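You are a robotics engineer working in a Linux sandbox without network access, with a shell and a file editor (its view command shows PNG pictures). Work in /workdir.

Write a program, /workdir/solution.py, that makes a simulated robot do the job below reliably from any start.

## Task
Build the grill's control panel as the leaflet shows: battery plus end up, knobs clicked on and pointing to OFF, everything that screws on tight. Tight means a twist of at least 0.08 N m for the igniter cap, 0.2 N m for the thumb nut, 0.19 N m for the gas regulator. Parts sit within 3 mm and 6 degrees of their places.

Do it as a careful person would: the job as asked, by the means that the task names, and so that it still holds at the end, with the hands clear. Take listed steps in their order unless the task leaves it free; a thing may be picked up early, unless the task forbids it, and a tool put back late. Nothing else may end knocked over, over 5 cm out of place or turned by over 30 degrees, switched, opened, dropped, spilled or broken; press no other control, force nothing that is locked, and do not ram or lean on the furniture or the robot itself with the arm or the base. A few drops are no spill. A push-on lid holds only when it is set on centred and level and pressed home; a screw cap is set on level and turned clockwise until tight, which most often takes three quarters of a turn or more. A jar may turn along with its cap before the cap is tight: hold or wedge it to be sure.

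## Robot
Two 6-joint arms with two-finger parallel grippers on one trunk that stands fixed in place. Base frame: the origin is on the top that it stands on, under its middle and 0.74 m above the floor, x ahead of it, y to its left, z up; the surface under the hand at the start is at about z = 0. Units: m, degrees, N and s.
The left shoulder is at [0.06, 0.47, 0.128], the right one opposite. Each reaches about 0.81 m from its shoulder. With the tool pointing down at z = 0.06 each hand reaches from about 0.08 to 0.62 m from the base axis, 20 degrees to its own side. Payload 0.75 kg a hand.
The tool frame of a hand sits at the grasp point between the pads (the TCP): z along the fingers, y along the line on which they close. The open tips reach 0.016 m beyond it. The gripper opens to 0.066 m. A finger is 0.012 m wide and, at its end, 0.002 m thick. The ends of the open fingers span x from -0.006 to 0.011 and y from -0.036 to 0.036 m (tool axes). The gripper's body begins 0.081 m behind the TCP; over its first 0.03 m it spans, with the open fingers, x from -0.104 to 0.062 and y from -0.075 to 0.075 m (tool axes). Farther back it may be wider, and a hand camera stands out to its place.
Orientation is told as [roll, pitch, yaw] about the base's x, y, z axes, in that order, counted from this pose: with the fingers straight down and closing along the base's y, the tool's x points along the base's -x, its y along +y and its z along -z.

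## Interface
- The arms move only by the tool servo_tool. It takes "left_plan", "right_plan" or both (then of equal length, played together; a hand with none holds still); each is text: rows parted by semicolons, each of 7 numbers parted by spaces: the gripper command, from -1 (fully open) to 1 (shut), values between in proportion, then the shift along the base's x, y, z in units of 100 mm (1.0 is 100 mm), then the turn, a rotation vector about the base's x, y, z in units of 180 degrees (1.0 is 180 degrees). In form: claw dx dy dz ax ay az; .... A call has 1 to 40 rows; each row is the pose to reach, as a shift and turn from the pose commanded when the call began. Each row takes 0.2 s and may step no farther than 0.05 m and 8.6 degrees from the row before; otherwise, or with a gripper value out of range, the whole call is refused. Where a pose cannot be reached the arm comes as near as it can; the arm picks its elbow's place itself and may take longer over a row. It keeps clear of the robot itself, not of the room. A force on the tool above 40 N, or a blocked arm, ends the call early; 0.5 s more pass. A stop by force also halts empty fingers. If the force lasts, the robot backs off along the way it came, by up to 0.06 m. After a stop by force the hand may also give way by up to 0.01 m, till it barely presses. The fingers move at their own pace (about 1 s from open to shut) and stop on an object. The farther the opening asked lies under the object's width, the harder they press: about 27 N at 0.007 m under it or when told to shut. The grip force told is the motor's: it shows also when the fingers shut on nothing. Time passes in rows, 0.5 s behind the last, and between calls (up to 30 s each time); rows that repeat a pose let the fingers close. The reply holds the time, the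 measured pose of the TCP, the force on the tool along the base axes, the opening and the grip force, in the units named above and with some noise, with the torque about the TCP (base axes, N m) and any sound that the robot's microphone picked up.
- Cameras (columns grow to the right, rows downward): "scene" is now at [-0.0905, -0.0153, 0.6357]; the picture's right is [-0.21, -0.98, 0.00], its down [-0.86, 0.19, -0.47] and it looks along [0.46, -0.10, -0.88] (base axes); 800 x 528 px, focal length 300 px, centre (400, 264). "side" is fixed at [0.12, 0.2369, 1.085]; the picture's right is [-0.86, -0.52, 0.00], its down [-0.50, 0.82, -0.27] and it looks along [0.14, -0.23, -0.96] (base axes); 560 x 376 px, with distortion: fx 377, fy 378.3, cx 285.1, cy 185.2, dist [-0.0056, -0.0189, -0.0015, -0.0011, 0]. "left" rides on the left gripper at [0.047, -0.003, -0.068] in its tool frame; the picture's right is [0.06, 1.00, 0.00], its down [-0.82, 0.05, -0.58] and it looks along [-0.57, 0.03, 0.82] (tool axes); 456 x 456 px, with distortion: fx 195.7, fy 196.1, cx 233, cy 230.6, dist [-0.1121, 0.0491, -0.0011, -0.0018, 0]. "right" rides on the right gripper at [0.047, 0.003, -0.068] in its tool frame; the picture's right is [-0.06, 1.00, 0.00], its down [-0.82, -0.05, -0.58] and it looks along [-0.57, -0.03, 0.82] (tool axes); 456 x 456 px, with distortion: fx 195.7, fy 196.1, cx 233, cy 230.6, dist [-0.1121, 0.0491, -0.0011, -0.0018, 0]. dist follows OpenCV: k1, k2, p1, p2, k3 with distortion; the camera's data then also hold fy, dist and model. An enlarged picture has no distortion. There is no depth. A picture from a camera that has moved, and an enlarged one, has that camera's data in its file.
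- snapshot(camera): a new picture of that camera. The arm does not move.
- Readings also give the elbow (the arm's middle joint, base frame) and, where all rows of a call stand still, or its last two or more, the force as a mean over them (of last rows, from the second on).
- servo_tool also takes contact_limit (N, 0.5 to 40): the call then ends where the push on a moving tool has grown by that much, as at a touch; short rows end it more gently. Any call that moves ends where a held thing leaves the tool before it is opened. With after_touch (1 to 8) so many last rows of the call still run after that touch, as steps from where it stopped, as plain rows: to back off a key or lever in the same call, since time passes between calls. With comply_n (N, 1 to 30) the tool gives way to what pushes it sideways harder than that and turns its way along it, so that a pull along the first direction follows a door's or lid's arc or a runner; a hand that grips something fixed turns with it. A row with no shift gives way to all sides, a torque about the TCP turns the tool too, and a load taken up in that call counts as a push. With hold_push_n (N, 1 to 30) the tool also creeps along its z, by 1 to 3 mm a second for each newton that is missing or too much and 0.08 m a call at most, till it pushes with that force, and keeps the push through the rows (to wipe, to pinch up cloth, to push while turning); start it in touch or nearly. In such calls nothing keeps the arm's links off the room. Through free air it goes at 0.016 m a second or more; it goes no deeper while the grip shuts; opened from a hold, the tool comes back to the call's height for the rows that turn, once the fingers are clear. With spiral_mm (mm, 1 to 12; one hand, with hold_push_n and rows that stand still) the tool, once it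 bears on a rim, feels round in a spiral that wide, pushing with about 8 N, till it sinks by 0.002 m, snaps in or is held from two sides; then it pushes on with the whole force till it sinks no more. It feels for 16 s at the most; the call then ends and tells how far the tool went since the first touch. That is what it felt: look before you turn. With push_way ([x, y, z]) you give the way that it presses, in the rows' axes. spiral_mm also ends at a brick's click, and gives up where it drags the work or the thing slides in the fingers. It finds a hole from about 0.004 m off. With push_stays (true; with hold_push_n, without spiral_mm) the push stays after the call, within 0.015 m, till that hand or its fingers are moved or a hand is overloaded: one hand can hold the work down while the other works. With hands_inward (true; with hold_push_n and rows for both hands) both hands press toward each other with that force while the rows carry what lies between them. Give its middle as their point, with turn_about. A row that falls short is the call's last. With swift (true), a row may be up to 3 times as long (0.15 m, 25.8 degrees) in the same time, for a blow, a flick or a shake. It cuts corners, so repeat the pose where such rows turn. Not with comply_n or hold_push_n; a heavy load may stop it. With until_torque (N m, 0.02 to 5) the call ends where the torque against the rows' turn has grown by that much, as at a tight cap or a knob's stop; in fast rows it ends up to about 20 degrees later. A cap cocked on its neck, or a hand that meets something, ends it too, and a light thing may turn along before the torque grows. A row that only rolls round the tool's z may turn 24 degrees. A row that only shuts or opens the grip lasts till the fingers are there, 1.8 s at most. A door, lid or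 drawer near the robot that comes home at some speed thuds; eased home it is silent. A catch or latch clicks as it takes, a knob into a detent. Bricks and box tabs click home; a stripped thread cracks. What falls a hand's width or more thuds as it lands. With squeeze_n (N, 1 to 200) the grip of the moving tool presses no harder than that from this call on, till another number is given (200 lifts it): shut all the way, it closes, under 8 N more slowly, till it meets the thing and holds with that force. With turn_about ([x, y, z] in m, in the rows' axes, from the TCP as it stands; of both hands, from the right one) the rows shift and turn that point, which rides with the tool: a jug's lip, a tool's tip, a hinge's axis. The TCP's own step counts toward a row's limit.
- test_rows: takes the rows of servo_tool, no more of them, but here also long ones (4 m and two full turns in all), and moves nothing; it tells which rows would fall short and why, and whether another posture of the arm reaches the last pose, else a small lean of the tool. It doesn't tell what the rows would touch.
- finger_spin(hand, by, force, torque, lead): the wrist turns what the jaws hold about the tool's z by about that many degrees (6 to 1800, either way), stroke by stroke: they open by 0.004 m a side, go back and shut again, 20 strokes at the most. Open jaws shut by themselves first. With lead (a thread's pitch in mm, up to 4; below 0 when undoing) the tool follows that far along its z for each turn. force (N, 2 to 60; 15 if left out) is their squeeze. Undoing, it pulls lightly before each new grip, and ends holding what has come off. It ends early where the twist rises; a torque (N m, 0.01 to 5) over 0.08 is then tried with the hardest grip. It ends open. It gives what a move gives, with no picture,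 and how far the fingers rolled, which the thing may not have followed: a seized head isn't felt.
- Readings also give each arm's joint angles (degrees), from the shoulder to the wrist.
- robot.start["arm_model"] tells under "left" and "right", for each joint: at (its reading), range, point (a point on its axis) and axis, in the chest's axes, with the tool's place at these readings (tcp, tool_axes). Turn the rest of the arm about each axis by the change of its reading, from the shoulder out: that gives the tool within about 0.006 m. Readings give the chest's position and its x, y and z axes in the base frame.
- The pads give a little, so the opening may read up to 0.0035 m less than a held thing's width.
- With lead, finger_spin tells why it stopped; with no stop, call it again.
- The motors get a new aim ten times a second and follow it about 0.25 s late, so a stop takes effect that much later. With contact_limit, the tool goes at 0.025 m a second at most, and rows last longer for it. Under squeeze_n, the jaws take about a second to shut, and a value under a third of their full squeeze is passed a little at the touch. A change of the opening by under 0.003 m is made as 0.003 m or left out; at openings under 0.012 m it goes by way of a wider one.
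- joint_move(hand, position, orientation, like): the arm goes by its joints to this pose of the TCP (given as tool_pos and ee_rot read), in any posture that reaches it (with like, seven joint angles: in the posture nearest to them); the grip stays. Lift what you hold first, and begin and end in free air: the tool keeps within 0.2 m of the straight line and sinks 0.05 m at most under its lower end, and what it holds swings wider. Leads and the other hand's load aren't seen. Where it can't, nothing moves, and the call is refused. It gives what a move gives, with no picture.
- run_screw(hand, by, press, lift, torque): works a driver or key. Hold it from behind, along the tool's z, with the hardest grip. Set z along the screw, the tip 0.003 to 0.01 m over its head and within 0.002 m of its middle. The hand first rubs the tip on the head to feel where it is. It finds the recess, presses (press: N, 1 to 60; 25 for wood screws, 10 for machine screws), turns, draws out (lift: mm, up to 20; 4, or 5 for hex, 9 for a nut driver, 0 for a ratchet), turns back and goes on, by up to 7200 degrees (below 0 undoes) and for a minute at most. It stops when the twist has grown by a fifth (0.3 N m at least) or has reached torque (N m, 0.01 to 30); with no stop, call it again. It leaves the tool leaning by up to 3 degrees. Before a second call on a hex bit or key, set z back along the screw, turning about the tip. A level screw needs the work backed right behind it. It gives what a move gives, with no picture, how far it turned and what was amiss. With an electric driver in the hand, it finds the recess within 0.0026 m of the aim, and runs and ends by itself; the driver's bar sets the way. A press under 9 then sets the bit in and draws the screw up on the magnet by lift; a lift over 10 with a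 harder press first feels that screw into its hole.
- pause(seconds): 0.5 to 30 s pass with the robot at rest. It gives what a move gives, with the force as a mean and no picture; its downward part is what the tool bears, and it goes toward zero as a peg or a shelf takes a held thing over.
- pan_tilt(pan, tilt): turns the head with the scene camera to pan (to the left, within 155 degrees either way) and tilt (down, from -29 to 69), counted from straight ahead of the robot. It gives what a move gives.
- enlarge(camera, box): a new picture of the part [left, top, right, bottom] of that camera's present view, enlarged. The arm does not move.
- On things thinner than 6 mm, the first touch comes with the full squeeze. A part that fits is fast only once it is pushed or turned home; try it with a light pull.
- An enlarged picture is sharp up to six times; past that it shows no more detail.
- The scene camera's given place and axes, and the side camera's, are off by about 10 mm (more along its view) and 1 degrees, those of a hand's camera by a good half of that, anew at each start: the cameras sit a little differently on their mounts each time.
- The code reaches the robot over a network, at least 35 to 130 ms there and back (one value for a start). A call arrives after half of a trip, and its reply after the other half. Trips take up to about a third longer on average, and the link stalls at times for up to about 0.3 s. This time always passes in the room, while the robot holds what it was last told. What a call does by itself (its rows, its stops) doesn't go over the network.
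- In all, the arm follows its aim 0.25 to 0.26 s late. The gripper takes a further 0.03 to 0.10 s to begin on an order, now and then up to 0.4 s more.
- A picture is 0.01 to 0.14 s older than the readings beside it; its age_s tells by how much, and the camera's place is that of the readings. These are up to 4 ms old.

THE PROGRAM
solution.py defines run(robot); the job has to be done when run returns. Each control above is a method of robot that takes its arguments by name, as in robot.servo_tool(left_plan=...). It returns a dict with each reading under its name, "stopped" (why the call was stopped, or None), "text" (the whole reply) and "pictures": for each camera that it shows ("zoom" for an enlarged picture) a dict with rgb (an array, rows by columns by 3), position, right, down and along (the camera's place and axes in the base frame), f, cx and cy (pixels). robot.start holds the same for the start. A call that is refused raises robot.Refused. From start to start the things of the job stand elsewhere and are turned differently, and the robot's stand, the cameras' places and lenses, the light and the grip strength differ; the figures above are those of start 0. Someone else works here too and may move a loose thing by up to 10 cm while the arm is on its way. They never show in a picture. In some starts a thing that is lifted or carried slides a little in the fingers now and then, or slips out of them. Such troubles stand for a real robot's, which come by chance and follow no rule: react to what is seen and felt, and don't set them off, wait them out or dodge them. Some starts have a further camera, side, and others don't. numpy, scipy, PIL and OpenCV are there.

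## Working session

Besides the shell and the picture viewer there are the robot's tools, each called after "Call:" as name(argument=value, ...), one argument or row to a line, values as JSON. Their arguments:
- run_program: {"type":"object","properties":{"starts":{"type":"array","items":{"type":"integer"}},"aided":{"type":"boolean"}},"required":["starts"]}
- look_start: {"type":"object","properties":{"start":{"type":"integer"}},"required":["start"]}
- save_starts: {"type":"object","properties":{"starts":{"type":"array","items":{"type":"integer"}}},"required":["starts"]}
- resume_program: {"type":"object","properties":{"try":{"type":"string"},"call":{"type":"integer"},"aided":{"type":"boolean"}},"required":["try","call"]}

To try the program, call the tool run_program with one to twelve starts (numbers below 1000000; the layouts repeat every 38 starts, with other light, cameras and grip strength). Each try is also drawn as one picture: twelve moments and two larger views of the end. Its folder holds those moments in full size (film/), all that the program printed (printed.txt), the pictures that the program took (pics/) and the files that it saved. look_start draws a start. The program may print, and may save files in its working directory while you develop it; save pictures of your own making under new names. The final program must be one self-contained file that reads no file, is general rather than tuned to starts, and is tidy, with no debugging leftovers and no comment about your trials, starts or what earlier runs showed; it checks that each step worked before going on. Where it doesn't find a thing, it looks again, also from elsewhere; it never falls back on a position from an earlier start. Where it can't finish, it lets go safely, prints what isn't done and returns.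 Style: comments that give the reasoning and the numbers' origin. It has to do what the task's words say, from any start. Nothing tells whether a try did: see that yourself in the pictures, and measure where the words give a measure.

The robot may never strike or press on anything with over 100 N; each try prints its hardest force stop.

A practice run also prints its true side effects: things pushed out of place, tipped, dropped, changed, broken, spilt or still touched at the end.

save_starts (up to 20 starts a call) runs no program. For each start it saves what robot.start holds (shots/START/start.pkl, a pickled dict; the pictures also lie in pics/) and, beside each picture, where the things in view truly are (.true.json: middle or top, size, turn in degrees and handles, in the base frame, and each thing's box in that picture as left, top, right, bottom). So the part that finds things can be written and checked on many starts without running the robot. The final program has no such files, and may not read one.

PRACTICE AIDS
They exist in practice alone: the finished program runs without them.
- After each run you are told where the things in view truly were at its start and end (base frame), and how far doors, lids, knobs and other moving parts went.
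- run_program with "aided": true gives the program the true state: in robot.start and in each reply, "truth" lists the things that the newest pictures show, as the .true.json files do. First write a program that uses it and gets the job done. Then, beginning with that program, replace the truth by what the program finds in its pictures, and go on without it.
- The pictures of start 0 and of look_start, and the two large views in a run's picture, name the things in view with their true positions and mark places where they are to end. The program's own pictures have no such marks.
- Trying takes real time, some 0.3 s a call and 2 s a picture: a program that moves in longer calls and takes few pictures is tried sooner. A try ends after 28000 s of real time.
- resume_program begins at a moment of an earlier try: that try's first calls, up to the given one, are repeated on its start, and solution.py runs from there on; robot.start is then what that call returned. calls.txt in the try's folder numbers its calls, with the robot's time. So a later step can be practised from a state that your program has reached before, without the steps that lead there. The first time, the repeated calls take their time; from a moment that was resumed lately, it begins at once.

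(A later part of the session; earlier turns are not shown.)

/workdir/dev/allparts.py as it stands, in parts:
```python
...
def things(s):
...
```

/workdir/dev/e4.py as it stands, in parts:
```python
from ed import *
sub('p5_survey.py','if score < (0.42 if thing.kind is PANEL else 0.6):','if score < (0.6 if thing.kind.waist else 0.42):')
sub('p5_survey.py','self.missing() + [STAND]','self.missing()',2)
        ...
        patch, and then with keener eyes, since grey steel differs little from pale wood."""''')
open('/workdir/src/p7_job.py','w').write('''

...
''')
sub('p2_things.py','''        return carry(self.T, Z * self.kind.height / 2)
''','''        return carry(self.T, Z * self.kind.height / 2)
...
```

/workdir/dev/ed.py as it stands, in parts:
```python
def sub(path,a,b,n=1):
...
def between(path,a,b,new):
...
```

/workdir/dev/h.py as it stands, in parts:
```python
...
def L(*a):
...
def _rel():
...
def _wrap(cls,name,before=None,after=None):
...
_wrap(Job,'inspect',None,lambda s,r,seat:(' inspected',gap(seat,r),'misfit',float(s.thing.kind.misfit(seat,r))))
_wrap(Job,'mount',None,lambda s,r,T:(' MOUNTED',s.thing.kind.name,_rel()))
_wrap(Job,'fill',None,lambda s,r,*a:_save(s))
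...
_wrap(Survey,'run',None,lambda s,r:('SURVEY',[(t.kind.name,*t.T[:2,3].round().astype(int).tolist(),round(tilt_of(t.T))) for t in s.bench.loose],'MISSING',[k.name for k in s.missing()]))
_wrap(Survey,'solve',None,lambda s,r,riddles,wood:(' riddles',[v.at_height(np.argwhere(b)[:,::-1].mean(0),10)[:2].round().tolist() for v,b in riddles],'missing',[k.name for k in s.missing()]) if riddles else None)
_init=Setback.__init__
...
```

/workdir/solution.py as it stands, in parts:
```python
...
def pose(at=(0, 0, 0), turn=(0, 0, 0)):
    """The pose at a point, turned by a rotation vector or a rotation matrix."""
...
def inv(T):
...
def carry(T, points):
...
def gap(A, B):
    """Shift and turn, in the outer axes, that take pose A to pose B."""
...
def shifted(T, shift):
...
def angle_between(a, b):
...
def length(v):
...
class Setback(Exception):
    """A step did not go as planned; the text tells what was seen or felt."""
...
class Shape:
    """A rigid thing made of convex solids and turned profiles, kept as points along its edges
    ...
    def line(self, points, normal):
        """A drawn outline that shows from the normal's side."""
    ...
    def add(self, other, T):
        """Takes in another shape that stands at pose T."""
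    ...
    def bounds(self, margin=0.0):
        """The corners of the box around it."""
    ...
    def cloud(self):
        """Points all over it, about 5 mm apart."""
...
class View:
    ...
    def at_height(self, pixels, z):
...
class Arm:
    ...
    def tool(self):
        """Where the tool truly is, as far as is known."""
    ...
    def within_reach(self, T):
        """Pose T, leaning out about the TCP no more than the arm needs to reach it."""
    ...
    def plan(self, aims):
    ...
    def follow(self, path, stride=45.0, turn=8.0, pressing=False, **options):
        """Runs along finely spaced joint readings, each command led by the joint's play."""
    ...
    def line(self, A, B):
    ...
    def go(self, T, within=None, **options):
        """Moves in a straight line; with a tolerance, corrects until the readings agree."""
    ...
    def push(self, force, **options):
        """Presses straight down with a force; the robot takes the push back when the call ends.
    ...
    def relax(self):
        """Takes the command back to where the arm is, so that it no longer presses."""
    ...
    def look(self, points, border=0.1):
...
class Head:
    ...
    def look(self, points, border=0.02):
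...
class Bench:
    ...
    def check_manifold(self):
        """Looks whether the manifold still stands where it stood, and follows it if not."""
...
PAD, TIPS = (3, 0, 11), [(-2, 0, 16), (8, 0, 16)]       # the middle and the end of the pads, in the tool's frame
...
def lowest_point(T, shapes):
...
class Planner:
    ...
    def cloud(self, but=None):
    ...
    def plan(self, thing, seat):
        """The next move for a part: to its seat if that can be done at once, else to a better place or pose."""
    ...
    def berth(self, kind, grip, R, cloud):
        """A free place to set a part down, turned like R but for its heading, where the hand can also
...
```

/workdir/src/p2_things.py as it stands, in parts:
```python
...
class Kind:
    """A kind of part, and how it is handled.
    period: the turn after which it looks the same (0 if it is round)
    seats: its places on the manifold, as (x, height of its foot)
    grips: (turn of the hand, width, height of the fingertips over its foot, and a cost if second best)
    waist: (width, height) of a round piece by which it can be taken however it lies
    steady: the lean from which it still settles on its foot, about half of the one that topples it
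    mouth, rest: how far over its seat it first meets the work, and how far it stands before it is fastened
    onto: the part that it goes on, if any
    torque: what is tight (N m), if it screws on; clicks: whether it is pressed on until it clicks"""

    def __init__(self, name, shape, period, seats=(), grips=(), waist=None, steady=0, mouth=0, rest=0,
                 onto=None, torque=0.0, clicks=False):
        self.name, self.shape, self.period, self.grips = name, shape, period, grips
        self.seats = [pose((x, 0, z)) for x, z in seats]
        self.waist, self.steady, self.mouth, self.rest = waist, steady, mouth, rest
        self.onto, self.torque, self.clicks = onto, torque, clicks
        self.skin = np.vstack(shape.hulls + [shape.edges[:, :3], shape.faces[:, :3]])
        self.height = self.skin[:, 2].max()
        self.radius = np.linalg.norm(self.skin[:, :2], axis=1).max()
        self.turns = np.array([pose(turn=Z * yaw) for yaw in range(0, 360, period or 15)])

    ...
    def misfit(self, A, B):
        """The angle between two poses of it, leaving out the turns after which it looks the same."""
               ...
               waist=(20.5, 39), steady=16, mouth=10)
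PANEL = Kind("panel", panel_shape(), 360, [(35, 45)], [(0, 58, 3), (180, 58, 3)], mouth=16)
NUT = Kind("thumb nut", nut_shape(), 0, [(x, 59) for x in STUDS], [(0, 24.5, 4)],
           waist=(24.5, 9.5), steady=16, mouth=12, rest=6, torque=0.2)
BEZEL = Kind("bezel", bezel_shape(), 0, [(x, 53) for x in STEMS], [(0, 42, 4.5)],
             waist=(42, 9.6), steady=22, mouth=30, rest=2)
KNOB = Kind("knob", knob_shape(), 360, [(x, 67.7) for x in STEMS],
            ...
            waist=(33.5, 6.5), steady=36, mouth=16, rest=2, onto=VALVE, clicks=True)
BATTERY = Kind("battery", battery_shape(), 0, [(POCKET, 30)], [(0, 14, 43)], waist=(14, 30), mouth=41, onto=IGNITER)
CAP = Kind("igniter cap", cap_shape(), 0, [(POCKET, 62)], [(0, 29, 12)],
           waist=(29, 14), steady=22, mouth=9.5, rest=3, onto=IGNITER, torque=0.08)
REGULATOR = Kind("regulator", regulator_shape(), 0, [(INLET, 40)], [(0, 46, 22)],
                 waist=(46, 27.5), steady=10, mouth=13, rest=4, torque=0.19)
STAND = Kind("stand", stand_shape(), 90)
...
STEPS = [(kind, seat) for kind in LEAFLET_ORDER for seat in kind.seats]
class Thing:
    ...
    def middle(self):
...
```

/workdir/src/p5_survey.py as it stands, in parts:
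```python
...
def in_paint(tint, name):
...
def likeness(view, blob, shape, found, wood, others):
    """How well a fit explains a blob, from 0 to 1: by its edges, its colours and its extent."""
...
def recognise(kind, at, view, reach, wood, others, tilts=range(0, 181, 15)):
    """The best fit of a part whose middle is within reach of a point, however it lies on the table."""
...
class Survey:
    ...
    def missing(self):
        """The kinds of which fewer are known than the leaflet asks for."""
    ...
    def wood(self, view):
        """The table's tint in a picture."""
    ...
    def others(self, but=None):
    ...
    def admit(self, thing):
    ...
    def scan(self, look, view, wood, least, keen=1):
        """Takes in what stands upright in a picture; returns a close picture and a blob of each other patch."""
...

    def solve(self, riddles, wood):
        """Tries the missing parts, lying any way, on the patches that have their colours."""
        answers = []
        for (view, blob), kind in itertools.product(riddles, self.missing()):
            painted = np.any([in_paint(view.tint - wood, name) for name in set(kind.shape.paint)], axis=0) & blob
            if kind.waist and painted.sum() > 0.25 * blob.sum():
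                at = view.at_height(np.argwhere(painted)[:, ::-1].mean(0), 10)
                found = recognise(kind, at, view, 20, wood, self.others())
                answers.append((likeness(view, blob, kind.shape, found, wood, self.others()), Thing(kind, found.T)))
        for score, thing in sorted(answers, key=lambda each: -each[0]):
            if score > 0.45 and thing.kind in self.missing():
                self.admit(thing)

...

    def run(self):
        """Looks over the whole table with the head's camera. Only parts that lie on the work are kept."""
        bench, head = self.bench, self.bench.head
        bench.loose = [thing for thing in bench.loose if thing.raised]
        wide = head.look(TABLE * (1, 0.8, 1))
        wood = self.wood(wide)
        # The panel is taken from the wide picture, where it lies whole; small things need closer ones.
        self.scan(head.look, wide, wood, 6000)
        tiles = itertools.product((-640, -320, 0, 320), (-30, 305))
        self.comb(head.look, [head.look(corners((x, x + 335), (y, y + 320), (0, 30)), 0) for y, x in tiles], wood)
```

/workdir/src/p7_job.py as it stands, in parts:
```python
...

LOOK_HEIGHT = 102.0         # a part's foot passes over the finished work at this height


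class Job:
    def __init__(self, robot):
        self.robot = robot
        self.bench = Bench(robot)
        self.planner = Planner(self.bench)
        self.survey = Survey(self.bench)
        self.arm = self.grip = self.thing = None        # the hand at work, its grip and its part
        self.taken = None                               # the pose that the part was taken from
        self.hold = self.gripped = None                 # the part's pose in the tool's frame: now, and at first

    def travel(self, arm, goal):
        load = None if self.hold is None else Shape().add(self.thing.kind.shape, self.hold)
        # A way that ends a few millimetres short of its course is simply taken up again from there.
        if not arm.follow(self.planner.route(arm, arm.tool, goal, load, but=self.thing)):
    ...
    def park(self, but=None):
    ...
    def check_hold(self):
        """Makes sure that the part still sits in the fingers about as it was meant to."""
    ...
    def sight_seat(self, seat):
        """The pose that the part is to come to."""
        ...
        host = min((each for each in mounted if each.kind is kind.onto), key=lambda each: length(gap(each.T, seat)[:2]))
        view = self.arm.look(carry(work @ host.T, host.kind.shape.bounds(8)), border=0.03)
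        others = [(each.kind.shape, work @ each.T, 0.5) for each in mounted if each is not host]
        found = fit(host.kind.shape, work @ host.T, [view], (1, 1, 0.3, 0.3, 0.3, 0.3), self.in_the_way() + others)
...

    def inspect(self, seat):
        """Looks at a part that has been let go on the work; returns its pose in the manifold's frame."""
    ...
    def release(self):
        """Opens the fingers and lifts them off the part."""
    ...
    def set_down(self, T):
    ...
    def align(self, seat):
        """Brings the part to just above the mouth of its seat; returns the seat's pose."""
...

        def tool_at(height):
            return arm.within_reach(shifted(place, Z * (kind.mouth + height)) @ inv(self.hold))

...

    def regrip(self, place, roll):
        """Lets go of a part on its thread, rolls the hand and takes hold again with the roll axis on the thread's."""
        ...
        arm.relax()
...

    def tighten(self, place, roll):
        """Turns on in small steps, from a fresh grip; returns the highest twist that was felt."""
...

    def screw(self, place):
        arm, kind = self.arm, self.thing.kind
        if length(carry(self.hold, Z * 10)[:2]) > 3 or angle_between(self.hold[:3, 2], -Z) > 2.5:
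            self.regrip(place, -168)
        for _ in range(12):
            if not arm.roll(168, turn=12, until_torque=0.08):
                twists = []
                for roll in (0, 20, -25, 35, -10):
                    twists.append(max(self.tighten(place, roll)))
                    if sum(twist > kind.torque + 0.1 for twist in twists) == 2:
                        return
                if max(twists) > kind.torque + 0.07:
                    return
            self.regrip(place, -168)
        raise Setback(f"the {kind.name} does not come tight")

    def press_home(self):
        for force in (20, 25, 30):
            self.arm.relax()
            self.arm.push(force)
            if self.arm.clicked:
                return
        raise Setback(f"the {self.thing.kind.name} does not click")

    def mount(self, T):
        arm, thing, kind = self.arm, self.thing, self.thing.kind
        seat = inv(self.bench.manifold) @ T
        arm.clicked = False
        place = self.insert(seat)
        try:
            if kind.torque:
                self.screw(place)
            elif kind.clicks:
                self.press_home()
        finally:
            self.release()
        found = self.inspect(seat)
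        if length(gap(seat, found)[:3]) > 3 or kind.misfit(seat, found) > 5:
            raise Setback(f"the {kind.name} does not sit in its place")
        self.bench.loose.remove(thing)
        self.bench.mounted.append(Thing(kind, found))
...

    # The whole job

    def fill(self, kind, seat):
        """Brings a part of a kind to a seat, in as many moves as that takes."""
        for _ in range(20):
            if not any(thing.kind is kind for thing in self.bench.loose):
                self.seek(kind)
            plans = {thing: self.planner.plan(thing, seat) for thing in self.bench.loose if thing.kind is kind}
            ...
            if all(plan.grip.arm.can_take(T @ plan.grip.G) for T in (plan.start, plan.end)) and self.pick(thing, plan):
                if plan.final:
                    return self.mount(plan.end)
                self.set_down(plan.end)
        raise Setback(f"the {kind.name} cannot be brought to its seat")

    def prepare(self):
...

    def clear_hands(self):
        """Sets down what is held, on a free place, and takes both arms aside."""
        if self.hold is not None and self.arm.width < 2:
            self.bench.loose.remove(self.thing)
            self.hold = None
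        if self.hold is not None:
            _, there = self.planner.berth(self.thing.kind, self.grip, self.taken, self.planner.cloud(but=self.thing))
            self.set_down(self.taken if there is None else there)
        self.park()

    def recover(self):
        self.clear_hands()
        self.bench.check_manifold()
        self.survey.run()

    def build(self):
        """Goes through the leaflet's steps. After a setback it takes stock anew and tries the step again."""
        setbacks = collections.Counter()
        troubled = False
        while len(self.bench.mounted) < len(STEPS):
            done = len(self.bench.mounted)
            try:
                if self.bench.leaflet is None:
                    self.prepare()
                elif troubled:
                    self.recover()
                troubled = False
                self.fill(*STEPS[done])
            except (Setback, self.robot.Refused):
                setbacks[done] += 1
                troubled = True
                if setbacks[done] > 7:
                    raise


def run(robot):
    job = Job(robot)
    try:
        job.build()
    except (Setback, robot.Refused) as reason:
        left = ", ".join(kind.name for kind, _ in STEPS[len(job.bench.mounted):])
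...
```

```bash
cd /workdir; python3 - <<'E'
import sys; sys.path.insert(0,'dev')
from ed import *
f='p2_things.py'
sub(f,'''    mouth, rest: how far over its seat it first meets the work, and how far it stands before it is fastened
''','''    mouth, rest: how far over its seat it first meets the work, and how far it stands before it is fastened
    slack: read at less than this over its rest, it is in; about half the height at which it can hang
''')
sub(f,"waist=None, steady=0, mouth=0, rest=0,\n","waist=None, steady=0, mouth=0, rest=0, slack=6.0,\n")
sub(f,"self.waist, self.steady, self.mouth, self.rest = waist, steady, mouth, rest","self.waist, self.steady, self.mouth, self.rest, self.slack = waist, steady, mouth, rest, slack")
sub(f,"(180, 58, 3)], mouth=16)","(180, 58, 3)], mouth=16, slack=4)")
sub(f,"mouth=12, rest=6, torque","mouth=12, rest=6, slack=4, torque")
sub(f,"[(0, 42, 4.5)],\n             waist=(42, 9.6), steady=22, mouth=30, rest=2)","[(0, 42, 5.5)],\n             waist=(42, 9.6), steady=22, mouth=30, rest=2, onto=PANEL)")
sub(f,"mouth=41, onto","mouth=41, slack=12, onto")
sub(f,"mouth=9.5, rest=3, onto","mouth=9.5, rest=3, slack=4.5, onto")
sub(f,"mouth=13, rest=4, torque","mouth=13, rest=4, slack=5.5, torque")

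f='p7_job.py'
sub(f,'''LOOK_HEIGHT = 102.0         # a part's foot passes over the finished work at this height
''','''LOOK_HEIGHT = 102.0         # a part's foot passes over the finished work at this height
SLEEVE = 6.0                # how deep a bezel reaches into the panel's hole
''')
sub(f,'''        self.hold = self.gripped = None                 # the part's pose in the tool's frame: now, and at first
''','''        self.hold = self.gripped = None                 # the part's pose in the tool's frame: now, and at first
        self.seat = None                                # the seat that it is brought to
        self.tries = self.strokes = 0                   # how often it has been fastened, and how far screwed on
        self.doubts = []                                # what was mounted but could not be made right
''')
sub(f,'''        view = self.arm.look(carry(work @ host.T, host.kind.shape.bounds(8)), border=0.03)
''','''        if host.kind is PANEL:
            return work @ host.T @ inv(PANEL.seats[0]) @ seat
        view = self.arm.look(carry(work @ host.T, host.kind.shape.bounds(8)), border=0.03)
''')
between(f,"        def tool_at(height):","    def regrip(",'''        top = self.tool_over(place, max(LOOK_HEIGHT - seat[2, 3], kind.mouth + 9))
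        arm.run(np.vstack([arm.line(arm.tool, top), arm.line(top, self.tool_over(place, kind.mouth + 9))]), stride=20)
        self.check_hold()
        self.hover(place, kind.mouth)
        return place

    def tool_over(self, place, height):
        return self.arm.within_reach(shifted(place, Z * height) @ inv(self.hold))

    def hover(self, place, ledge):
        """Comes down to 3 mm over a ledge, again and again until the part is well centred there."""
        arm, kind = self.arm, self.thing.kind
        high, low = (self.tool_over(place, ledge + height) for height in (9, 3))
        for attempt in range(6):
            # Coming from above, all joints already lean on their friction the way they will go on.
            arm.run(np.vstack([arm.line(arm.tool, high), arm.line(high, low)]), stride=6)
            miss = gap(arm.tool @ self.hold, place)
            if length(miss[:2]) + abs(np.radians(miss[5])) * kind.radius * bool(kind.period) < 0.6 + 0.15 * attempt:
                break

    def height_over(self, place):
        """How far the part stands above where it should come to rest."""
        return (self.arm.tool @ self.hold - place)[2, 3] - self.thing.kind.rest

    def lower(self, place, to=0.0):
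        """Lowers the part until it bears on something; True if it got down to a height over its rest."""
        kind = self.thing.kind
        # The arm gives about 1 mm to each newton, so an aim 9 mm below the part presses gently.
        for height in np.maximum(np.arange(self.height_over(place) - 12, to - 16, -9), to - 4):
            self.arm.go(self.tool_over(place, kind.rest + height), stride=4, pressing=True)
            if self.height_over(place) > height + 6:
                break
        return self.height_over(place) < to + kind.slack

    def feel(self, place, to):
        """Has the robot feel for the seat in a spiral, after the part caught on its rim."""
        arm, kind = self.arm, self.thing.kind
        if self.height_over(place) > kind.mouth - kind.rest - 4:
            # It may have slid along the rim, so it starts afresh over the middle.
            for height in (6, 1):
                arm.go(self.tool_over(place, kind.mouth + height), stride=5)
        arm.relax()
        arm.push(10, spiral_mm=3)
        return self.lower(shifted(place, gap(place, arm.tool @ self.hold)[:3] * (1, 1, 0)), to)

    def sink_sleeve(self, place):
        """Sets a bezel's sleeve into the panel's hole. A spiral would tip the bezel in the fingers,
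        so where it catches it is lifted and tried a millimetre aside."""
        # It is in once the fingertips, which reach below its disc, have come down on the panel.
        tips = max(SLEEVE - carry(inv(self.hold), TIPS)[:, 2].min(), 0.5)
        for aside in (0 * X, 0 * X, X, -X, Y, -Y):
            self.hover(shifted(place, aside), SLEEVE)
            self.lower(shifted(place, aside))
            if self.height_over(place) + BEZEL.rest < tips + 1.8:
                break

    def insert(self, seat):
        """Sets the part into or onto its seat; returns the seat's pose."""
        arm, kind = self.arm, self.thing.kind
        to = SLEEVE + 9 if kind is BEZEL else 0
        for _ in range(4):
            place = self.align(seat)
            if self.lower(place, to) or self.feel(place, to) or self.feel(place, to):
                if kind is BEZEL:
                    self.sink_sleeve(place)
                return place
            arm.relax()
            arm.go(shifted(arm.tool, Z * (kind.mouth + 5 - self.height_over(place))), stride=6)
        raise Setback(f"the {kind.name} does not go into its seat")

''')
between(f,"    def screw(self, place):","    # The whole job",'''    def screw(self, place):
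        """Screws the part down stroke by stroke; True if it came tight. The reading of the twist holds
        up to 0.07 N m of the wrist's friction, so that much more is asked for, and more than once."""
        arm, kind = self.arm, self.thing.kind
        if length(carry(self.hold, Z * 10)[:2]) > 3 or angle_between(self.hold[:3, 2], -Z) > 2.5:
            self.regrip(place, -168)
        for _ in range(12):
            self.strokes += 1
            if not arm.roll(168, turn=12, until_torque=0.08):
                twists = []
                for roll in (0, 20, -25, 35, -10):
                    twists.append(max(self.tighten(place, roll)))
                    if sum(twist > kind.torque + 0.1 for twist in twists) == 2:
                        break
                if max(twists) > kind.torque + 0.07:
                    return True
            self.regrip(place, -168)
        return False

    def unscrew(self, place):
        """Takes a part off its thread again, by as many strokes as it went on."""
        for _ in range(self.strokes):
            self.regrip(place, 168)
            self.arm.roll(-168, turn=12)
        self.hold = self.gripped = inv(self.arm.tool) @ shifted(place, Z * self.thing.kind.rest)
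        self.strokes = 0

    def press_home(self):
        """Presses a knob on, harder each time; True once it has clicked."""
        for force in (20, 25, 30):
            self.arm.relax()
            self.arm.push(force)
            if self.arm.clicked:
                return True
        return False

    def fasten(self, place):
        """Makes the part fast if it is of such a kind, lets go and looks whether it sits as it should."""
        thing, kind, seat = self.thing, self.thing.kind, self.seat
        self.tries += bool(kind.torque or kind.clicks)
        try:
            fast = self.screw(place) if kind.torque else self.press_home() if kind.clicks else True
        finally:
            self.release()
        found = self.inspect(seat)
        seated = length(gap(seat, found)[:2]) < 2.5 and gap(seat, found)[2] < 4 and kind.misfit(seat, found) < 5
        if not (seated and fast):
            trouble = f"the {kind.name} " + ("is not fast" if seated else "does not sit in its place")
            if self.tries < 3:
                raise Setback(trouble)
            self.doubts.append(trouble)
        self.bench.loose.remove(thing)
        self.bench.mounted.append(Thing(kind, found))
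        self.bench.work = Shape().add(self.bench.work, pose()).add(kind.shape, found)
        self.tries = self.strokes = 0

    def refasten(self):
        """Takes hold again of a part that is on its thread or stem. To lift it would be to lift the work."""
        arm, grip, kind, seat = self.arm, self.grip, self.thing.kind, self.seat
        arm.grip(grip.opening)
        self.travel(arm, arm.within_reach(shifted(self.bench.manifold @ seat @ grip.G, Z * (grip.clear + kind.rest))))
        tries, self.tries = self.tries, 0
        off = gap(seat, self.inspect(seat))
        if length(off[:2]) > 4 or off[2] > kind.mouth - 2:
            raise Setback(f"the {kind.name} has come off")
        self.tries, place = tries, shifted(self.thing.T, -Z * off[2])
        arm.go(self.thing.T @ grip.G, within=1)
        arm.grip(0)
        self.hold = self.gripped = inv(arm.tool) @ self.thing.T
        if kind.torque and off[2] >= 4:
            # It may have gone on askew.
            self.unscrew(place)
            place = self.insert(seat)
        self.fasten(place)

''')
sub(f,'''        """Brings a part of a kind to a seat, in as many moves as that takes."""
''','''        """Brings a part of a kind to a seat, in as many moves as that takes."""
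        if self.tries:
            return self.refasten()
''')
sub(f,'''                if plan.final:
                    return self.mount(plan.end)
''','''                if plan.final:
                    self.seat, self.arm.clicked = inv(self.bench.manifold) @ plan.end, False
                    return self.fasten(self.insert(self.seat))
''')
between(f,"    def clear_hands(self):",None,'''    def clear_hands(self):
        """Sets down what is held, on a free place, and takes both arms aside."""
        if self.hold is not None and self.arm.width < 2:
            self.bench.loose.remove(self.thing)
            self.hold, self.tries = None, 0
        if self.hold is not None:
            self.tries = 0
            _, there = self.planner.berth(self.thing.kind, self.grip, self.taken, self.planner.cloud(but=self.thing))
            self.set_down(self.taken if there is None else there)
        self.park()

    def let_go(self):
        """The last resort: lowers what is still held until it touches something, and opens the hand."""
        if self.hold is not None:
            arm = self.arm
            drop = lowest_point(arm.tool @ self.hold, [self.thing.kind.shape])
            arm.follow(arm.line(arm.tool, shifted(arm.tool, -Z * drop)), stride=5, contact_limit=8)
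            self.release()

    def recover(self):
        self.clear_hands()
        self.bench.check_manifold()
        self.survey.run()

    def build(self):
        """Goes through the leaflet's steps. Whatever goes wrong, it takes stock anew and tries the step again."""
        setbacks = collections.Counter()
        troubled = False
        while len(self.bench.mounted) < len(STEPS):
            done = len(self.bench.mounted)
            try:
                if self.bench.leaflet is None:
                    self.prepare()
                elif troubled:
                    self.recover()
                troubled = False
                self.fill(*STEPS[done])
            except Exception:
                setbacks[done] += 1
                troubled = True
                if setbacks[done] > 7:
                    raise


def run(robot):
    job = Job(robot)
    for step in (job.build, job.clear_hands, job.let_go):
        try:
            step()
        except Exception as reason:
            print(f"Given up, because {reason}.")
    for doubt in job.doubts:
        print(f"Not right: {doubt}.")
    left = [kind.name for kind, _ in STEPS[len(job.bench.mounted):]]
    print(f"Not done: {', '.join(left)}." if left else "All parts are mounted.")
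''')

f='p5_survey.py'
between(f,"    def solve(self, riddles, wood):","    def run(self):",'''    def solve(self, riddles, wood, tried):
        """Tries each missing part, lying any way, on the few thickest patches that have its colours.
        The thin ones are shadows along the edges of known things."""
        answers = []
        for kind in [each for each in self.missing() if each.waist]:
            patches = []
            for view, blob in riddles:
                painted = np.any([in_paint(view.tint - wood, name) for name in set(kind.shape.paint)], axis=0) & blob
                if painted.sum() > 0.25 * blob.sum():
                    at = view.at_height(np.argwhere(painted)[:, ::-1].mean(0), 10)
                    pixel = length(at - view.camera[:3, 3]) / view.f
                    patches.append((pixel * cv2.distanceTransform(blob.astype(np.uint8), cv2.DIST_L2, 3).max(), at, view, blob))
            for _, at, view, blob in sorted(patches, key=lambda each: -each[0])[:6]:
                if all(other is not kind or length(at - there) > 6 for other, there in tried):
                    tried.append((kind, at))
                    found = recognise(kind, at, view, 20, wood, self.others())
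                    answers.append((likeness(view, blob, kind.shape, found, wood, self.others()), Thing(kind, found.T)))
        for score, thing in sorted(answers, key=lambda each: -each[0]):
            if score > 0.45 and thing.kind in self.missing():
                self.admit(thing)

    def comb(self, look, views, wood):
        """Goes through pictures: again while parts are missing, since one may have run into another's
        patch, and then with keener eyes, since grey steel differs little from pale wood."""
        tried = []
        for keen in (1, 1, 1.7, 1.7):
            known = len(self.bench.loose)
            self.solve([riddle for view in views for riddle in self.scan(look, view, wood, 70, keen)], wood, tried)
            if not self.missing() or keen > 1 and len(self.bench.loose) == known:
                break

''')
sub(f,'''        bench.loose = [thing for thing in bench.loose if thing.raised]''','''        bench.loose = [thing for thing in bench.loose if thing.raised]''')
p='/workdir/dev/h.py'
sub(p,"_wrap(Job,'mount',None,lambda s,r,T:(' MOUNTED',s.thing.kind.name,_rel()))","""_wrap(Job,'fasten',None,lambda s,r,T:(' MOUNTED',s.thing.kind.name,_rel()))
_wrap(Job,'hover',None,lambda s,r,p,l:('  hover',gap(p,s.arm.tool@s.hold)))
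_wrap(Job,'refasten',lambda s:('REFASTEN',))
def _loud(name):
    f=getattr(Job,name)
    def g(s,*a,**k):
        try: return f(s,*a,**k)
        except Setback: raise
        except Exception: L('CRASH',traceback.format_exc()); print('CRASH',traceback.format_exc().splitlines()[-1][:200]); raise
    setattr(Job,name,g)
for _n in('fill','prepare','recover'): _loud(_n)""")
sub(p,"lambda s,r,riddles,wood:","lambda s,r,riddles,wood,tried:")
E
python3 dev/build.py dev/h.py; python3 -m pyflakes solution.py 2>&1 | head
```

```text
2118 lines
python3.13: No module named pyflakes
```

Call:
run_program(
  starts=[2,4,6,8,9,10,11,12],
  aided=true,
)

```text
start 2: the program ran to its end; ended at 1575 s after 1243 calls; force stops 0; side effects: none; picture: runs/037_start2/film.png
truly, at the start (base frame, m): gas manifold middle [0.325, -0.086, 0.036], turned -91.0 degrees; gas valve middle [0.078, 0.336, 0.031], turned 116.0 degrees; knob bezel middle [0.096, -0.022, 0.007], turned 15.0 degrees; gas valve middle [0.161, 0.149, 0.031], turned 119.0 degrees; knob bezel middle [0.232, 0.199, 0.007], turned -96.0 degrees; gas valve middle [0.523, 0.284, 0.031], turned 3.0 degrees; knob bezel middle [0.446, 0.171, 0.007], turned 143.0 degrees; spark igniter middle [0.297, 0.41, 0.026], turned -59.0 degrees; igniter battery middle [0.216, -0.348, 0.025], turned -132.0 degrees; front panel middle [0.473, -0.08, 0.007], turned -90.0 degrees; burner knob middle [0.215, -0.115, 0.013], turned 35.0 degrees; burner knob middle [0.149, -0.203, 0.013], turned -117.0 degrees; burner knob middle [0.284, -0.453, 0.013], turned 72.0 degrees; thumb nut middle [0.093, -0.254, 0.008], turned 114.0 degrees; thumb nut middle [0.202, 0.007, 0.008], turned 78.0 degrees; igniter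 cap middle [0.461, -0.408, 0.015], turned -48.0 degrees
truly, at the end (base frame, m): gas manifold middle [0.322, -0.086, 0.036], turned -91.0 degrees; gas valve middle [0.329, -0.152, 0.051], turned -90.0 degrees; knob bezel middle [0.322, -0.154, 0.06], turned 31.0 degrees; gas valve middle [0.33, -0.09, 0.051], turned -91.0 degrees; knob bezel middle [0.322, -0.091, 0.06], turned 36.0 degrees; gas valve middle [0.331, -0.029, 0.051], turned -91.0 degrees; knob bezel middle [0.323, -0.03, 0.06], turned -174.0 degrees; spark igniter middle [0.321, -0.219, 0.046], turned -94.0 degrees; igniter battery middle [0.321, -0.219, 0.055], turned -95.0 degrees; front panel middle [0.321, -0.122, 0.052], turned -91.0 degrees; burner knob middle [0.323, -0.09, 0.081], turned -91.0 degrees; burner knob middle [0.322, -0.152, 0.081], turned -91.0 degrees; burner knob middle [0.324, -0.029, 0.081], turned -91.0 degrees; thumb nut middle [0.32, -0.266, 0.066], turned 42.0 degrees; thumb nut middle [0.324, 0.024, 0.066], turned -11.0 degrees; igniter cap middle [0.321, -0.219, 0.077], turned -26.0 degrees
! 205 the valve does not sit in its place
! 860 the knob does not sit in its place
! 910 the knob does not sit in its place
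! 1043 the battery does not sit in its place
All parts are mounted.
mounted 16 cpu 168 wall 1737

start 4: the program ran to its end; ended at 2862 s after 1986 calls; force stops 4, the hardest at 42 N; side effects: none; picture: runs/037_start4/film.png
truly, at the start (base frame, m): gas manifold middle [0.293, 0.135, 0.036], turned -90.0 degrees; gas valve middle [0.491, 0.391, 0.031], turned 4.0 degrees; knob bezel middle [0.179, 0.236, 0.007], turned 101.0 degrees; gas valve middle [0.278, 0.497, 0.031], turned -80.0 degrees; knob bezel middle [0.161, 0.142, 0.007], turned 154.0 degrees; gas valve middle [0.43, 0.568, 0.031], turned 7.0 degrees; knob bezel middle [0.016, 0.158, 0.007], turned 92.0 degrees; spark igniter middle [0.244, 0.411, 0.026], turned -46.0 degrees; igniter battery middle [0.171, -0.008, 0.025], turned -39.0 degrees; front panel middle [0.452, 0.188, 0.007], turned -85.0 degrees; burner knob middle [0.389, -0.195, 0.013], turned -119.0 degrees; burner knob middle [0.109, 0.021, 0.013], turned 152.0 degrees; burner knob middle [0.145, -0.188, 0.013], turned -4.0 degrees; thumb nut middle [0.16, 0.292, 0.008], turned -73.0 degrees; thumb nut middle [0.075, -0.222, 0.008], turned -159.0 degrees; igniter cap middle [0.172, -0.055, 0.015], turned -10.0 degrees
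truly, at the end (base frame, m): gas manifold middle [0.292, 0.136, 0.036], turned -90.0 degrees; gas valve middle [0.299, 0.131, 0.051], turned -90.0 degrees; knob bezel middle [0.292, 0.194, 0.06], turned 85.0 degrees; gas valve middle [0.299, 0.07, 0.051], turned -90.0 degrees; knob bezel middle [0.291, 0.131, 0.06], turned 105.0 degrees; gas valve middle [0.3, 0.193, 0.051], turned -90.0 degrees; knob bezel middle [0.291, 0.07, 0.06], turned 74.0 degrees; spark igniter middle [0.291, 0.003, 0.046], turned 87.0 degrees; igniter battery middle [0.29, 0.003, 0.055], turned 20.0 degrees; front panel middle [0.292, 0.102, 0.052], turned -90.0 degrees; burner knob middle [0.293, 0.193, 0.081], turned -90.0 degrees; burner knob middle [0.292, 0.07, 0.081], turned -90.0 degrees; burner knob middle [0.292, 0.131, 0.081], turned -91.0 degrees; thumb nut middle [0.292, 0.246, 0.066], turned -36.0 degrees; thumb nut middle [0.291, -0.044, 0.066], turned 47.0 degrees; igniter cap middle [0.291, 0.003, 0.077], turned 163.0 degrees
! 127 the valve does not show in its seat
! 206 the left arm fell short: stopped in row 6 (left hand): the force on the tool passed its limit at 42 N (the readings are from after the stop); the commanded pose is now the measured one
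! 334 the valve has turned in the fingers
! 466 the left arm fell short: stopped in row 6 (left hand): the force on the tool passed its limit at 40 N (the readings are from after the stop); the commanded pose is now the measured one
! 596 the valve does not show in the fingers
! 727 the left arm fell short: stopped in row 4 (left hand): the force on the tool passed its limit at 41 N (the readings are from after the stop); the commanded pose is now the measured one
! 901 the left arm fell short: stopped in row 8 (left hand): the held thing left the tool; the commanded pose is now the measured one
! 1064 the thumb nut is not where it was
! 1202 the right arm fell short: stopped in row 4 (right hand): the held thing left the tool; the commanded pose is now the measured one
! 1646 the right arm fell short: stopped in row 3 (right hand): the force on the tool passed its limit at 40 N (the readings are from after the stop); the commanded pose is now the measured one
! 1813 the left arm fell short: out of reach
! 1853 the left arm fell short: out of reach
All parts are mounted.
mounted 16 cpu 4152 wall 6414

start 6: the program ran to its end; ended at 1412 s after 965 calls; force stops 0; side effects: none; picture: runs/037_start6/film.png
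truly, at the start (base frame, m): gas manifold middle [0.29, -0.005, 0.036], turned -90.0 degrees; gas valve middle [0.206, 0.434, 0.031], turned -73.0 degrees; knob bezel middle [0.296, 0.383, 0.007], turned 20.0 degrees; gas valve middle [0.331, 0.253, 0.031], turned -71.0 degrees; knob bezel middle [0.188, 0.063, 0.007], turned 165.0 degrees; gas valve middle [0.503, 0.224, 0.031], turned 128.0 degrees; knob bezel middle [0.173, -0.072, 0.007], turned 175.0 degrees; spark igniter middle [0.09, 0.169, 0.026], turned -75.0 degrees; igniter battery middle [0.089, 0.02, 0.025], turned 95.0 degrees; front panel middle [0.438, -0.002, 0.007], turned 107.0 degrees; burner knob middle [0.042, -0.22, 0.013], turned -51.0 degrees; burner knob middle [0.325, -0.394, 0.013], turned 15.0 degrees; burner knob middle [0.215, -0.255, 0.013], turned -74.0 degrees; thumb nut middle [0.419, -0.341, 0.008], turned 44.0 degrees; thumb nut middle [0.041, 0.1, 0.008], turned 145.0 degrees; igniter cap middle [0.154, -0.25, 0.015], turned 17.0 degrees
truly, at the end (base frame, m): gas manifold middle [0.288, -0.004, 0.036], turned -90.0 degrees; gas valve middle [0.296, -0.071, 0.051], turned -90.0 degrees; knob bezel middle [0.288, 0.053, 0.06], turned 35.0 degrees; gas valve middle [0.296, 0.053, 0.051], turned -90.0 degrees; knob bezel middle [0.288, -0.009, 0.06], turned 135.0 degrees; knob bezel middle [0.288, -0.073, 0.06], turned -157.0 degrees; spark igniter middle [0.289, -0.137, 0.046], turned -93.0 degrees; igniter battery middle [0.289, -0.137, 0.055], turned 148.0 degrees; front panel middle [0.288, -0.04, 0.052], turned -90.0 degrees; burner knob middle [0.289, -0.071, 0.081], turned -91.0 degrees; burner knob middle [0.289, 0.053, 0.081], turned -90.0 degrees; burner knob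 middle [0.289, -0.009, 0.081], turned -90.0 degrees; thumb nut middle [0.288, 0.106, 0.066], turned -158.0 degrees; thumb nut middle [0.289, -0.184, 0.066], turned 1.0 degrees; igniter cap middle [0.289, -0.137, 0.077], turned -48.0 degrees; gas regulator middle [0.287, 0.169, 0.067], turned 158.0 degrees
! 232 the igniter does not sit in its place
All parts are mounted.
mounted 16 cpu 109 wall 1346

start 8: the program ran to its end; ended at 1851 s after 1344 calls; force stops 1, the hardest at 41 N; side effects: none; picture: runs/037_start8/film.png
truly, at the start (base frame, m): gas manifold middle [0.348, -0.073, 0.036], turned -92.0 degrees; gas valve middle [0.179, 0.142, 0.031], turned -45.0 degrees; knob bezel middle [0.212, 0.372, 0.007], turned 147.0 degrees; gas valve middle [0.368, 0.2, 0.031], turned 138.0 degrees; knob bezel middle [0.344, 0.336, 0.007], turned -70.0 degrees; gas valve middle [0.343, 0.448, 0.031], turned -75.0 degrees; knob bezel middle [0.138, -0.018, 0.007], turned 65.0 degrees; spark igniter middle [0.104, 0.273, 0.026], turned 139.0 degrees; igniter battery middle [0.218, -0.172, 0.025], turned -73.0 degrees; front panel middle [0.464, -0.094, 0.007], turned -89.0 degrees; burner knob middle [0.241, -0.256, 0.013], turned -64.0 degrees; burner knob middle [0.26, -0.372, 0.013], turned 108.0 degrees; burner knob middle [0.338, -0.394, 0.013], turned -1.0 degrees; thumb nut middle [0.533, -0.177, 0.008], turned -171.0 degrees; thumb nut middle [0.263, -0.569, 0.008], turned 81.0 degrees; igniter cap middle [0.531, -0.337, 0.015], turned -104.0 degrees
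truly, at the end (base frame, m): gas manifold middle [0.344, -0.071, 0.036], turned -91.0 degrees; gas valve middle [0.35, -0.137, 0.051], turned -91.0 degrees; knob bezel middle [0.342, -0.138, 0.06], turned -96.0 degrees; gas valve middle [0.35, -0.075, 0.051], turned -91.0 degrees; knob bezel middle [0.345, -0.015, 0.06], turned 76.0 degrees; gas valve middle [0.353, -0.014, 0.051], turned -91.0 degrees; knob bezel middle [0.344, -0.076, 0.06], turned 78.0 degrees; spark igniter middle [0.341, -0.204, 0.046], turned 86.0 degrees; igniter battery middle [0.341, -0.204, 0.055], turned 52.0 degrees; front panel middle [0.342, -0.106, 0.052], turned -91.0 degrees; burner knob middle [0.343, -0.137, 0.081], turned -92.0 degrees; burner knob middle [0.346, -0.014, 0.081], turned -91.0 degrees; burner knob middle [0.343, -0.075, 0.081], turned -91.0 degrees; thumb nut middle [0.346, 0.039, 0.066], turned 75.0 degrees; thumb nut middle [0.34, -0.251, 0.066], turned 123.0 degrees; igniter cap middle [0.341, -0.204, 0.077], turned -95.0 degrees
! 156 the valve does not sit in its place
! 500 the thumb nut cannot be brought to its seat
! 932 the battery does not sit in its place
! 973 the right arm fell short: stopped in row 5 (right hand): the force on the tool passed its limit at 41 N (the readings are from after the stop); the commanded pose is now the measured one
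! 1030 the battery does not sit in its place
! 1078 the battery does not sit in its place
! 1124 the battery does not sit in its place
! 1169 the battery does not sit in its place
All parts are mounted.
mounted 16 cpu 277 wall 2040

start 9: the program ran to its end; ended at 1589 s after 1072 calls; force stops 2, the hardest at 40 N; side effects: none; picture: runs/037_start9/film.png
truly, at the start (base frame, m): gas manifold middle [0.355, 0.067, 0.036], turned -89.0 degrees; gas valve middle [0.44, 0.397, 0.031], turned -3.0 degrees; knob bezel middle [0.184, 0.357, 0.007], turned -65.0 degrees; gas valve middle [0.24, 0.298, 0.031], turned 82.0 degrees; knob bezel middle [0.204, -0.121, 0.007], turned -173.0 degrees; gas valve middle [0.305, 0.487, 0.031], turned 34.0 degrees; knob bezel middle [0.221, 0.155, 0.007], turned -122.0 degrees; spark igniter middle [0.401, 0.307, 0.026], turned 116.0 degrees; igniter battery middle [0.53, 0.008, 0.025], turned -179.0 degrees; front panel middle [0.477, 0.027, 0.007], turned -90.0 degrees; burner knob middle [0.326, -0.317, 0.013], turned 6.0 degrees; burner knob middle [0.217, -0.051, 0.013], turned -95.0 degrees; burner knob middle [0.132, -0.305, 0.013], turned 13.0 degrees; thumb nut middle [0.241, -0.195, 0.008], turned 35.0 degrees; thumb nut middle [0.394, -0.472, 0.008], turned -166.0 degrees; igniter cap middle [0.326, -0.171, 0.015], turned 67.0 degrees
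truly, at the end (base frame, m): gas manifold middle [0.354, 0.067, 0.036], turned -89.0 degrees; gas valve middle [0.361, 0.123, 0.051], turned -90.0 degrees; knob bezel middle [0.354, 0.124, 0.06], turned -20.0 degrees; gas valve middle [0.362, 0.001, 0.051], turned -90.0 degrees; knob bezel middle [0.356, -0.001, 0.06], turned 70.0 degrees; gas valve middle [0.361, 0.063, 0.051], turned -89.0 degrees; knob bezel middle [0.355, 0.061, 0.06], turned -152.0 degrees; spark igniter middle [0.355, -0.066, 0.046], turned -92.0 degrees; igniter battery middle [0.356, -0.067, 0.055], turned 148.0 degrees; front panel middle [0.354, 0.031, 0.052], turned -90.0 degrees; burner knob middle [0.354, 0.062, 0.081], turned -90.0 degrees; burner knob middle [0.354, 0.123, 0.081], turned -89.0 degrees; burner knob middle [0.355, 0.001, 0.081], turned -89.0 degrees; thumb nut middle [0.353, 0.177, 0.066], turned 74.0 degrees; thumb nut middle [0.356, -0.113, 0.066], turned 65.0 degrees; igniter cap middle [0.355, -0.066, 0.077], turned -107.0 degrees
! 173 the valve does not sit in its place
! 551 the thumb nut cannot be brought to its seat
All parts are mounted.
mounted 16 cpu 501 wall 1972

start 10: the program ran to its end; ended at 704 s after 775 calls; force stops 0; side effects: none; picture: runs/037_start10/film.png
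truly, at the start (base frame, m): gas manifold middle [0.351, 0.133, 0.036], turned -90.0 degrees; gas valve middle [0.074, 0.149, 0.031], turned 175.0 degrees; knob bezel middle [0.48, 0.41, 0.007], turned 158.0 degrees; gas valve middle [0.254, 0.115, 0.031], turned -152.0 degrees; knob bezel middle [0.167, 0.15, 0.007], turned 18.0 degrees; gas valve middle [0.16, 0.585, 0.031], turned 168.0 degrees; knob bezel middle [0.236, -0.041, 0.007], turned -44.0 degrees; spark igniter middle [0.246, 0.329, 0.026], turned 160.0 degrees; igniter battery middle [0.473, -0.113, 0.025], turned 94.0 degrees; front panel middle [0.484, 0.156, 0.007], turned -92.0 degrees; burner knob middle [0.167, -0.094, 0.013], turned 100.0 degrees; burner knob middle [0.182, 0.057, 0.013], turned -123.0 degrees; burner knob middle [0.35, -0.221, 0.013], turned -16.0 degrees; thumb nut middle [0.194, 0.225, 0.008], turned -88.0 degrees; thumb nut middle [0.415, -0.229, 0.008], turned -125.0 degrees; igniter cap middle [0.269, -0.177, 0.015], turned 149.0 degrees
truly, at the end (base frame, m): gas manifold middle [0.351, 0.133, 0.036], turned -90.0 degrees; gas valve middle [0.359, 0.127, 0.051], turned -90.0 degrees; knob bezel middle [0.48, 0.41, 0.007], turned 158.0 degrees; gas valve middle [0.357, 0.189, 0.051], turned -90.0 degrees; knob bezel middle [0.167, 0.15, 0.007], turned 18.0 degrees; gas valve middle [0.359, 0.065, 0.051], turned -90.0 degrees; knob bezel middle [0.236, -0.041, 0.007], turned -44.0 degrees; spark igniter middle [0.351, 0.0, 0.046], turned -89.0 degrees; igniter battery middle [0.473, -0.113, 0.025], turned 94.0 degrees; front panel middle [0.484, 0.156, 0.007], turned -92.0 degrees; burner knob middle [0.167, -0.094, 0.013], turned 100.0 degrees; burner knob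 middle [0.182, 0.057, 0.013], turned -123.0 degrees; burner knob middle [0.35, -0.221, 0.013], turned -16.0 degrees; thumb nut middle [0.194, 0.225, 0.008], turned -88.0 degrees; thumb nut middle [0.415, -0.229, 0.008], turned -125.0 degrees; igniter cap middle [0.269, -0.177, 0.015], turned 149.0 degrees
! 186 the valve does not sit in its place
! 433 no hand can take the panel
! 482 no hand can take the panel
! 531 no hand can take the panel
! 579 no hand can take the panel
! 627 no hand can take the panel
! 678 no hand can take the panel
! 726 no hand can take the panel
! 775 no hand can take the panel
Given up, because no hand can take the panel.
Not done: panel, thumb nut, thumb nut, bezel, bezel, bezel, knob, knob, knob, battery, igniter cap, regulator.
mounted 4 cpu 245 wall 1100

start 11: the program ran to its end; ended at 1695 s after 1405 calls; force stops 2, the hardest at 40 N; side effects: none; picture: runs/037_start11/film.png
truly, at the start (base frame, m): gas manifold middle [0.326, 0.123, 0.036], turned -90.0 degrees; gas valve middle [0.409, 0.527, 0.031], turned 88.0 degrees; knob bezel middle [0.215, -0.097, 0.007], turned 149.0 degrees; gas valve middle [0.205, 0.337, 0.031], turned -159.0 degrees; knob bezel middle [0.126, 0.199, 0.007], turned 156.0 degrees; gas valve middle [0.197, 0.409, 0.031], turned -35.0 degrees; knob bezel middle [0.222, 0.22, 0.007], turned 164.0 degrees; spark igniter middle [0.251, 0.544, 0.026], turned 174.0 degrees; igniter battery middle [0.22, 0.062, 0.025], turned 2.0 degrees; front panel middle [0.455, 0.148, 0.007], turned -92.0 degrees; burner knob middle [0.492, -0.087, 0.013], turned -69.0 degrees; burner knob middle [0.426, -0.118, 0.013], turned -104.0 degrees; burner knob middle [0.254, -0.203,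 0.013], turned -56.0 degrees; thumb nut middle [0.36, -0.226, 0.008], turned -44.0 degrees; thumb nut middle [0.147, -0.059, 0.008], turned 94.0 degrees; igniter cap middle [0.445, -0.31, 0.015], turned -143.0 degrees
truly, at the end (base frame, m): gas manifold middle [0.323, 0.123, 0.036], turned -90.0 degrees; gas valve middle [0.331, 0.179, 0.051], turned -91.0 degrees; knob bezel middle [0.325, 0.057, 0.066], turned 165.0 degrees; gas valve middle [0.331, 0.119, 0.051], turned -90.0 degrees; knob bezel middle [0.323, 0.118, 0.06], turned 66.0 degrees; gas valve middle [0.33, 0.057, 0.051], turned -90.0 degrees; knob bezel middle [0.323, 0.18, 0.06], turned 151.0 degrees; spark igniter middle [0.322, -0.01, 0.046], turned -93.0 degrees; igniter battery middle [0.322, -0.01, 0.055], turned -48.0 degrees; front panel middle [0.323, 0.088, 0.052], turned -90.0 degrees; burner knob middle [0.323, 0.056, 0.086], turned -91.0 degrees; burner knob middle [0.324, 0.119, 0.081], turned -90.0 degrees; burner knob middle [0.324, 0.179, 0.081], turned -90.0 degrees; thumb nut middle [0.323, 0.233, 0.066], turned 83.0 degrees; thumb nut middle [0.322, -0.057, 0.066], turned 158.0 degrees; igniter cap middle [0.322, -0.01, 0.077], turned 122.0 degrees
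! 662 the left arm stopped: stopped in row 5 (left hand): the held thing left the tool; the commanded pose is now the measured one
! 897 the knob does not sit in its place
! 954 the knob does not sit in its place
! 1039 the battery does not sit in its place
! 1088 the battery does not show in the fingers
! 1136 the fingers did not close on the battery as expected
! 1198 the battery does not sit in its place
Not right: the knob does not sit in its place.
All parts are mounted.
mounted 16 cpu 172 wall 1748

start 12: the program ran to its end; ended at 879 s after 738 calls; force stops 0; side effects: none; picture: runs/037_start12/film.png
truly, at the start (base frame, m): gas manifold middle [0.326, 0.026, 0.036], turned -84.0 degrees; gas valve middle [0.145, 0.324, 0.031], turned -53.0 degrees; knob bezel middle [0.243, 0.486, 0.007], turned -30.0 degrees; gas valve middle [0.042, 0.148, 0.031], turned -57.0 degrees; knob bezel middle [0.271, 0.279, 0.007], turned -61.0 degrees; gas valve middle [0.324, 0.437, 0.031], turned -2.0 degrees; knob bezel middle [0.211, -0.124, 0.007], turned -12.0 degrees; spark igniter middle [0.53, 0.091, 0.026], turned -156.0 degrees; igniter battery middle [0.353, -0.378, 0.025], turned -40.0 degrees; front panel middle [0.459, 0.014, 0.007], turned -92.0 degrees; burner knob middle [0.13, 0.052, 0.013], turned -159.0 degrees; burner knob middle [0.463, -0.244, 0.013], turned 113.0 degrees; burner knob middle [0.205, -0.286, 0.013], turned 130.0 degrees; thumb nut middle [0.147, -0.318, 0.008], turned 2.0 degrees; thumb nut middle [0.276, -0.385, 0.008], turned 38.0 degrees; igniter cap middle [0.208, -0.211, 0.015], turned -169.0 degrees
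truly, at the end (base frame, m): gas manifold middle [0.326, 0.026, 0.036], turned -84.0 degrees; gas valve middle [0.333, 0.022, 0.051], turned -84.0 degrees; knob bezel middle [0.243, 0.486, 0.007], turned -30.0 degrees; gas valve middle [0.392, 0.308, 0.018], turned -98.0 degrees; knob bezel middle [0.271, 0.279, 0.007], turned -61.0 degrees; gas valve middle [0.327, 0.084, 0.051], turned -84.0 degrees; knob bezel middle [0.211, -0.124, 0.007], turned -12.0 degrees; spark igniter middle [0.53, 0.091, 0.026], turned -156.0 degrees; igniter battery middle [0.353, -0.378, 0.025], turned -40.0 degrees; front panel middle [0.459, 0.014, 0.007], turned -92.0 degrees; burner knob middle [0.13, 0.052, 0.013], turned -159.0 degrees; burner knob middle [0.463, -0.244, 0.013], turned 113.0 degrees; burner knob middle [0.205, -0.286, 0.013], turned 130.0 degrees; thumb nut middle [0.147, -0.318, 0.008], turned 2.0 degrees; thumb nut middle [0.276, -0.385, 0.008], turned 38.0 degrees; igniter cap middle [0.208, -0.211, 0.015], turned -169.0 degrees
! 151 the valve does not show in its seat
! 248 the left arm fell short: stopped in row 7 (left hand): the arm was blocked; the commanded pose is now the measured one
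! 317 the valve has turned in the fingers
! 423 the left arm fell short: stopped in row 8 (left hand): the arm was blocked; the commanded pose is now the measured one
! 523 the valve has turned in the fingers
! 625 the left arm fell short: stopped in row 7 (left hand): the arm was blocked; the commanded pose is now the measured one
! 633 the valve is not where it was
! 730 the left arm fell short: stopped in row 8 (left hand): the arm was blocked; the commanded pose is now the measured one
Given up, because the left arm fell short: stopped in row 8 (left hand): the arm was blocked; the commanded pose is now the measured one.
! 738 the valve is not where it was
Given up, because the valve is not where it was.
Not done: valve, valve, igniter, panel, thumb nut, thumb nut, bezel, bezel, bezel, knob, knob, knob, battery, igniter cap, regulator.
mounted 1 cpu 401 wall 1339
```

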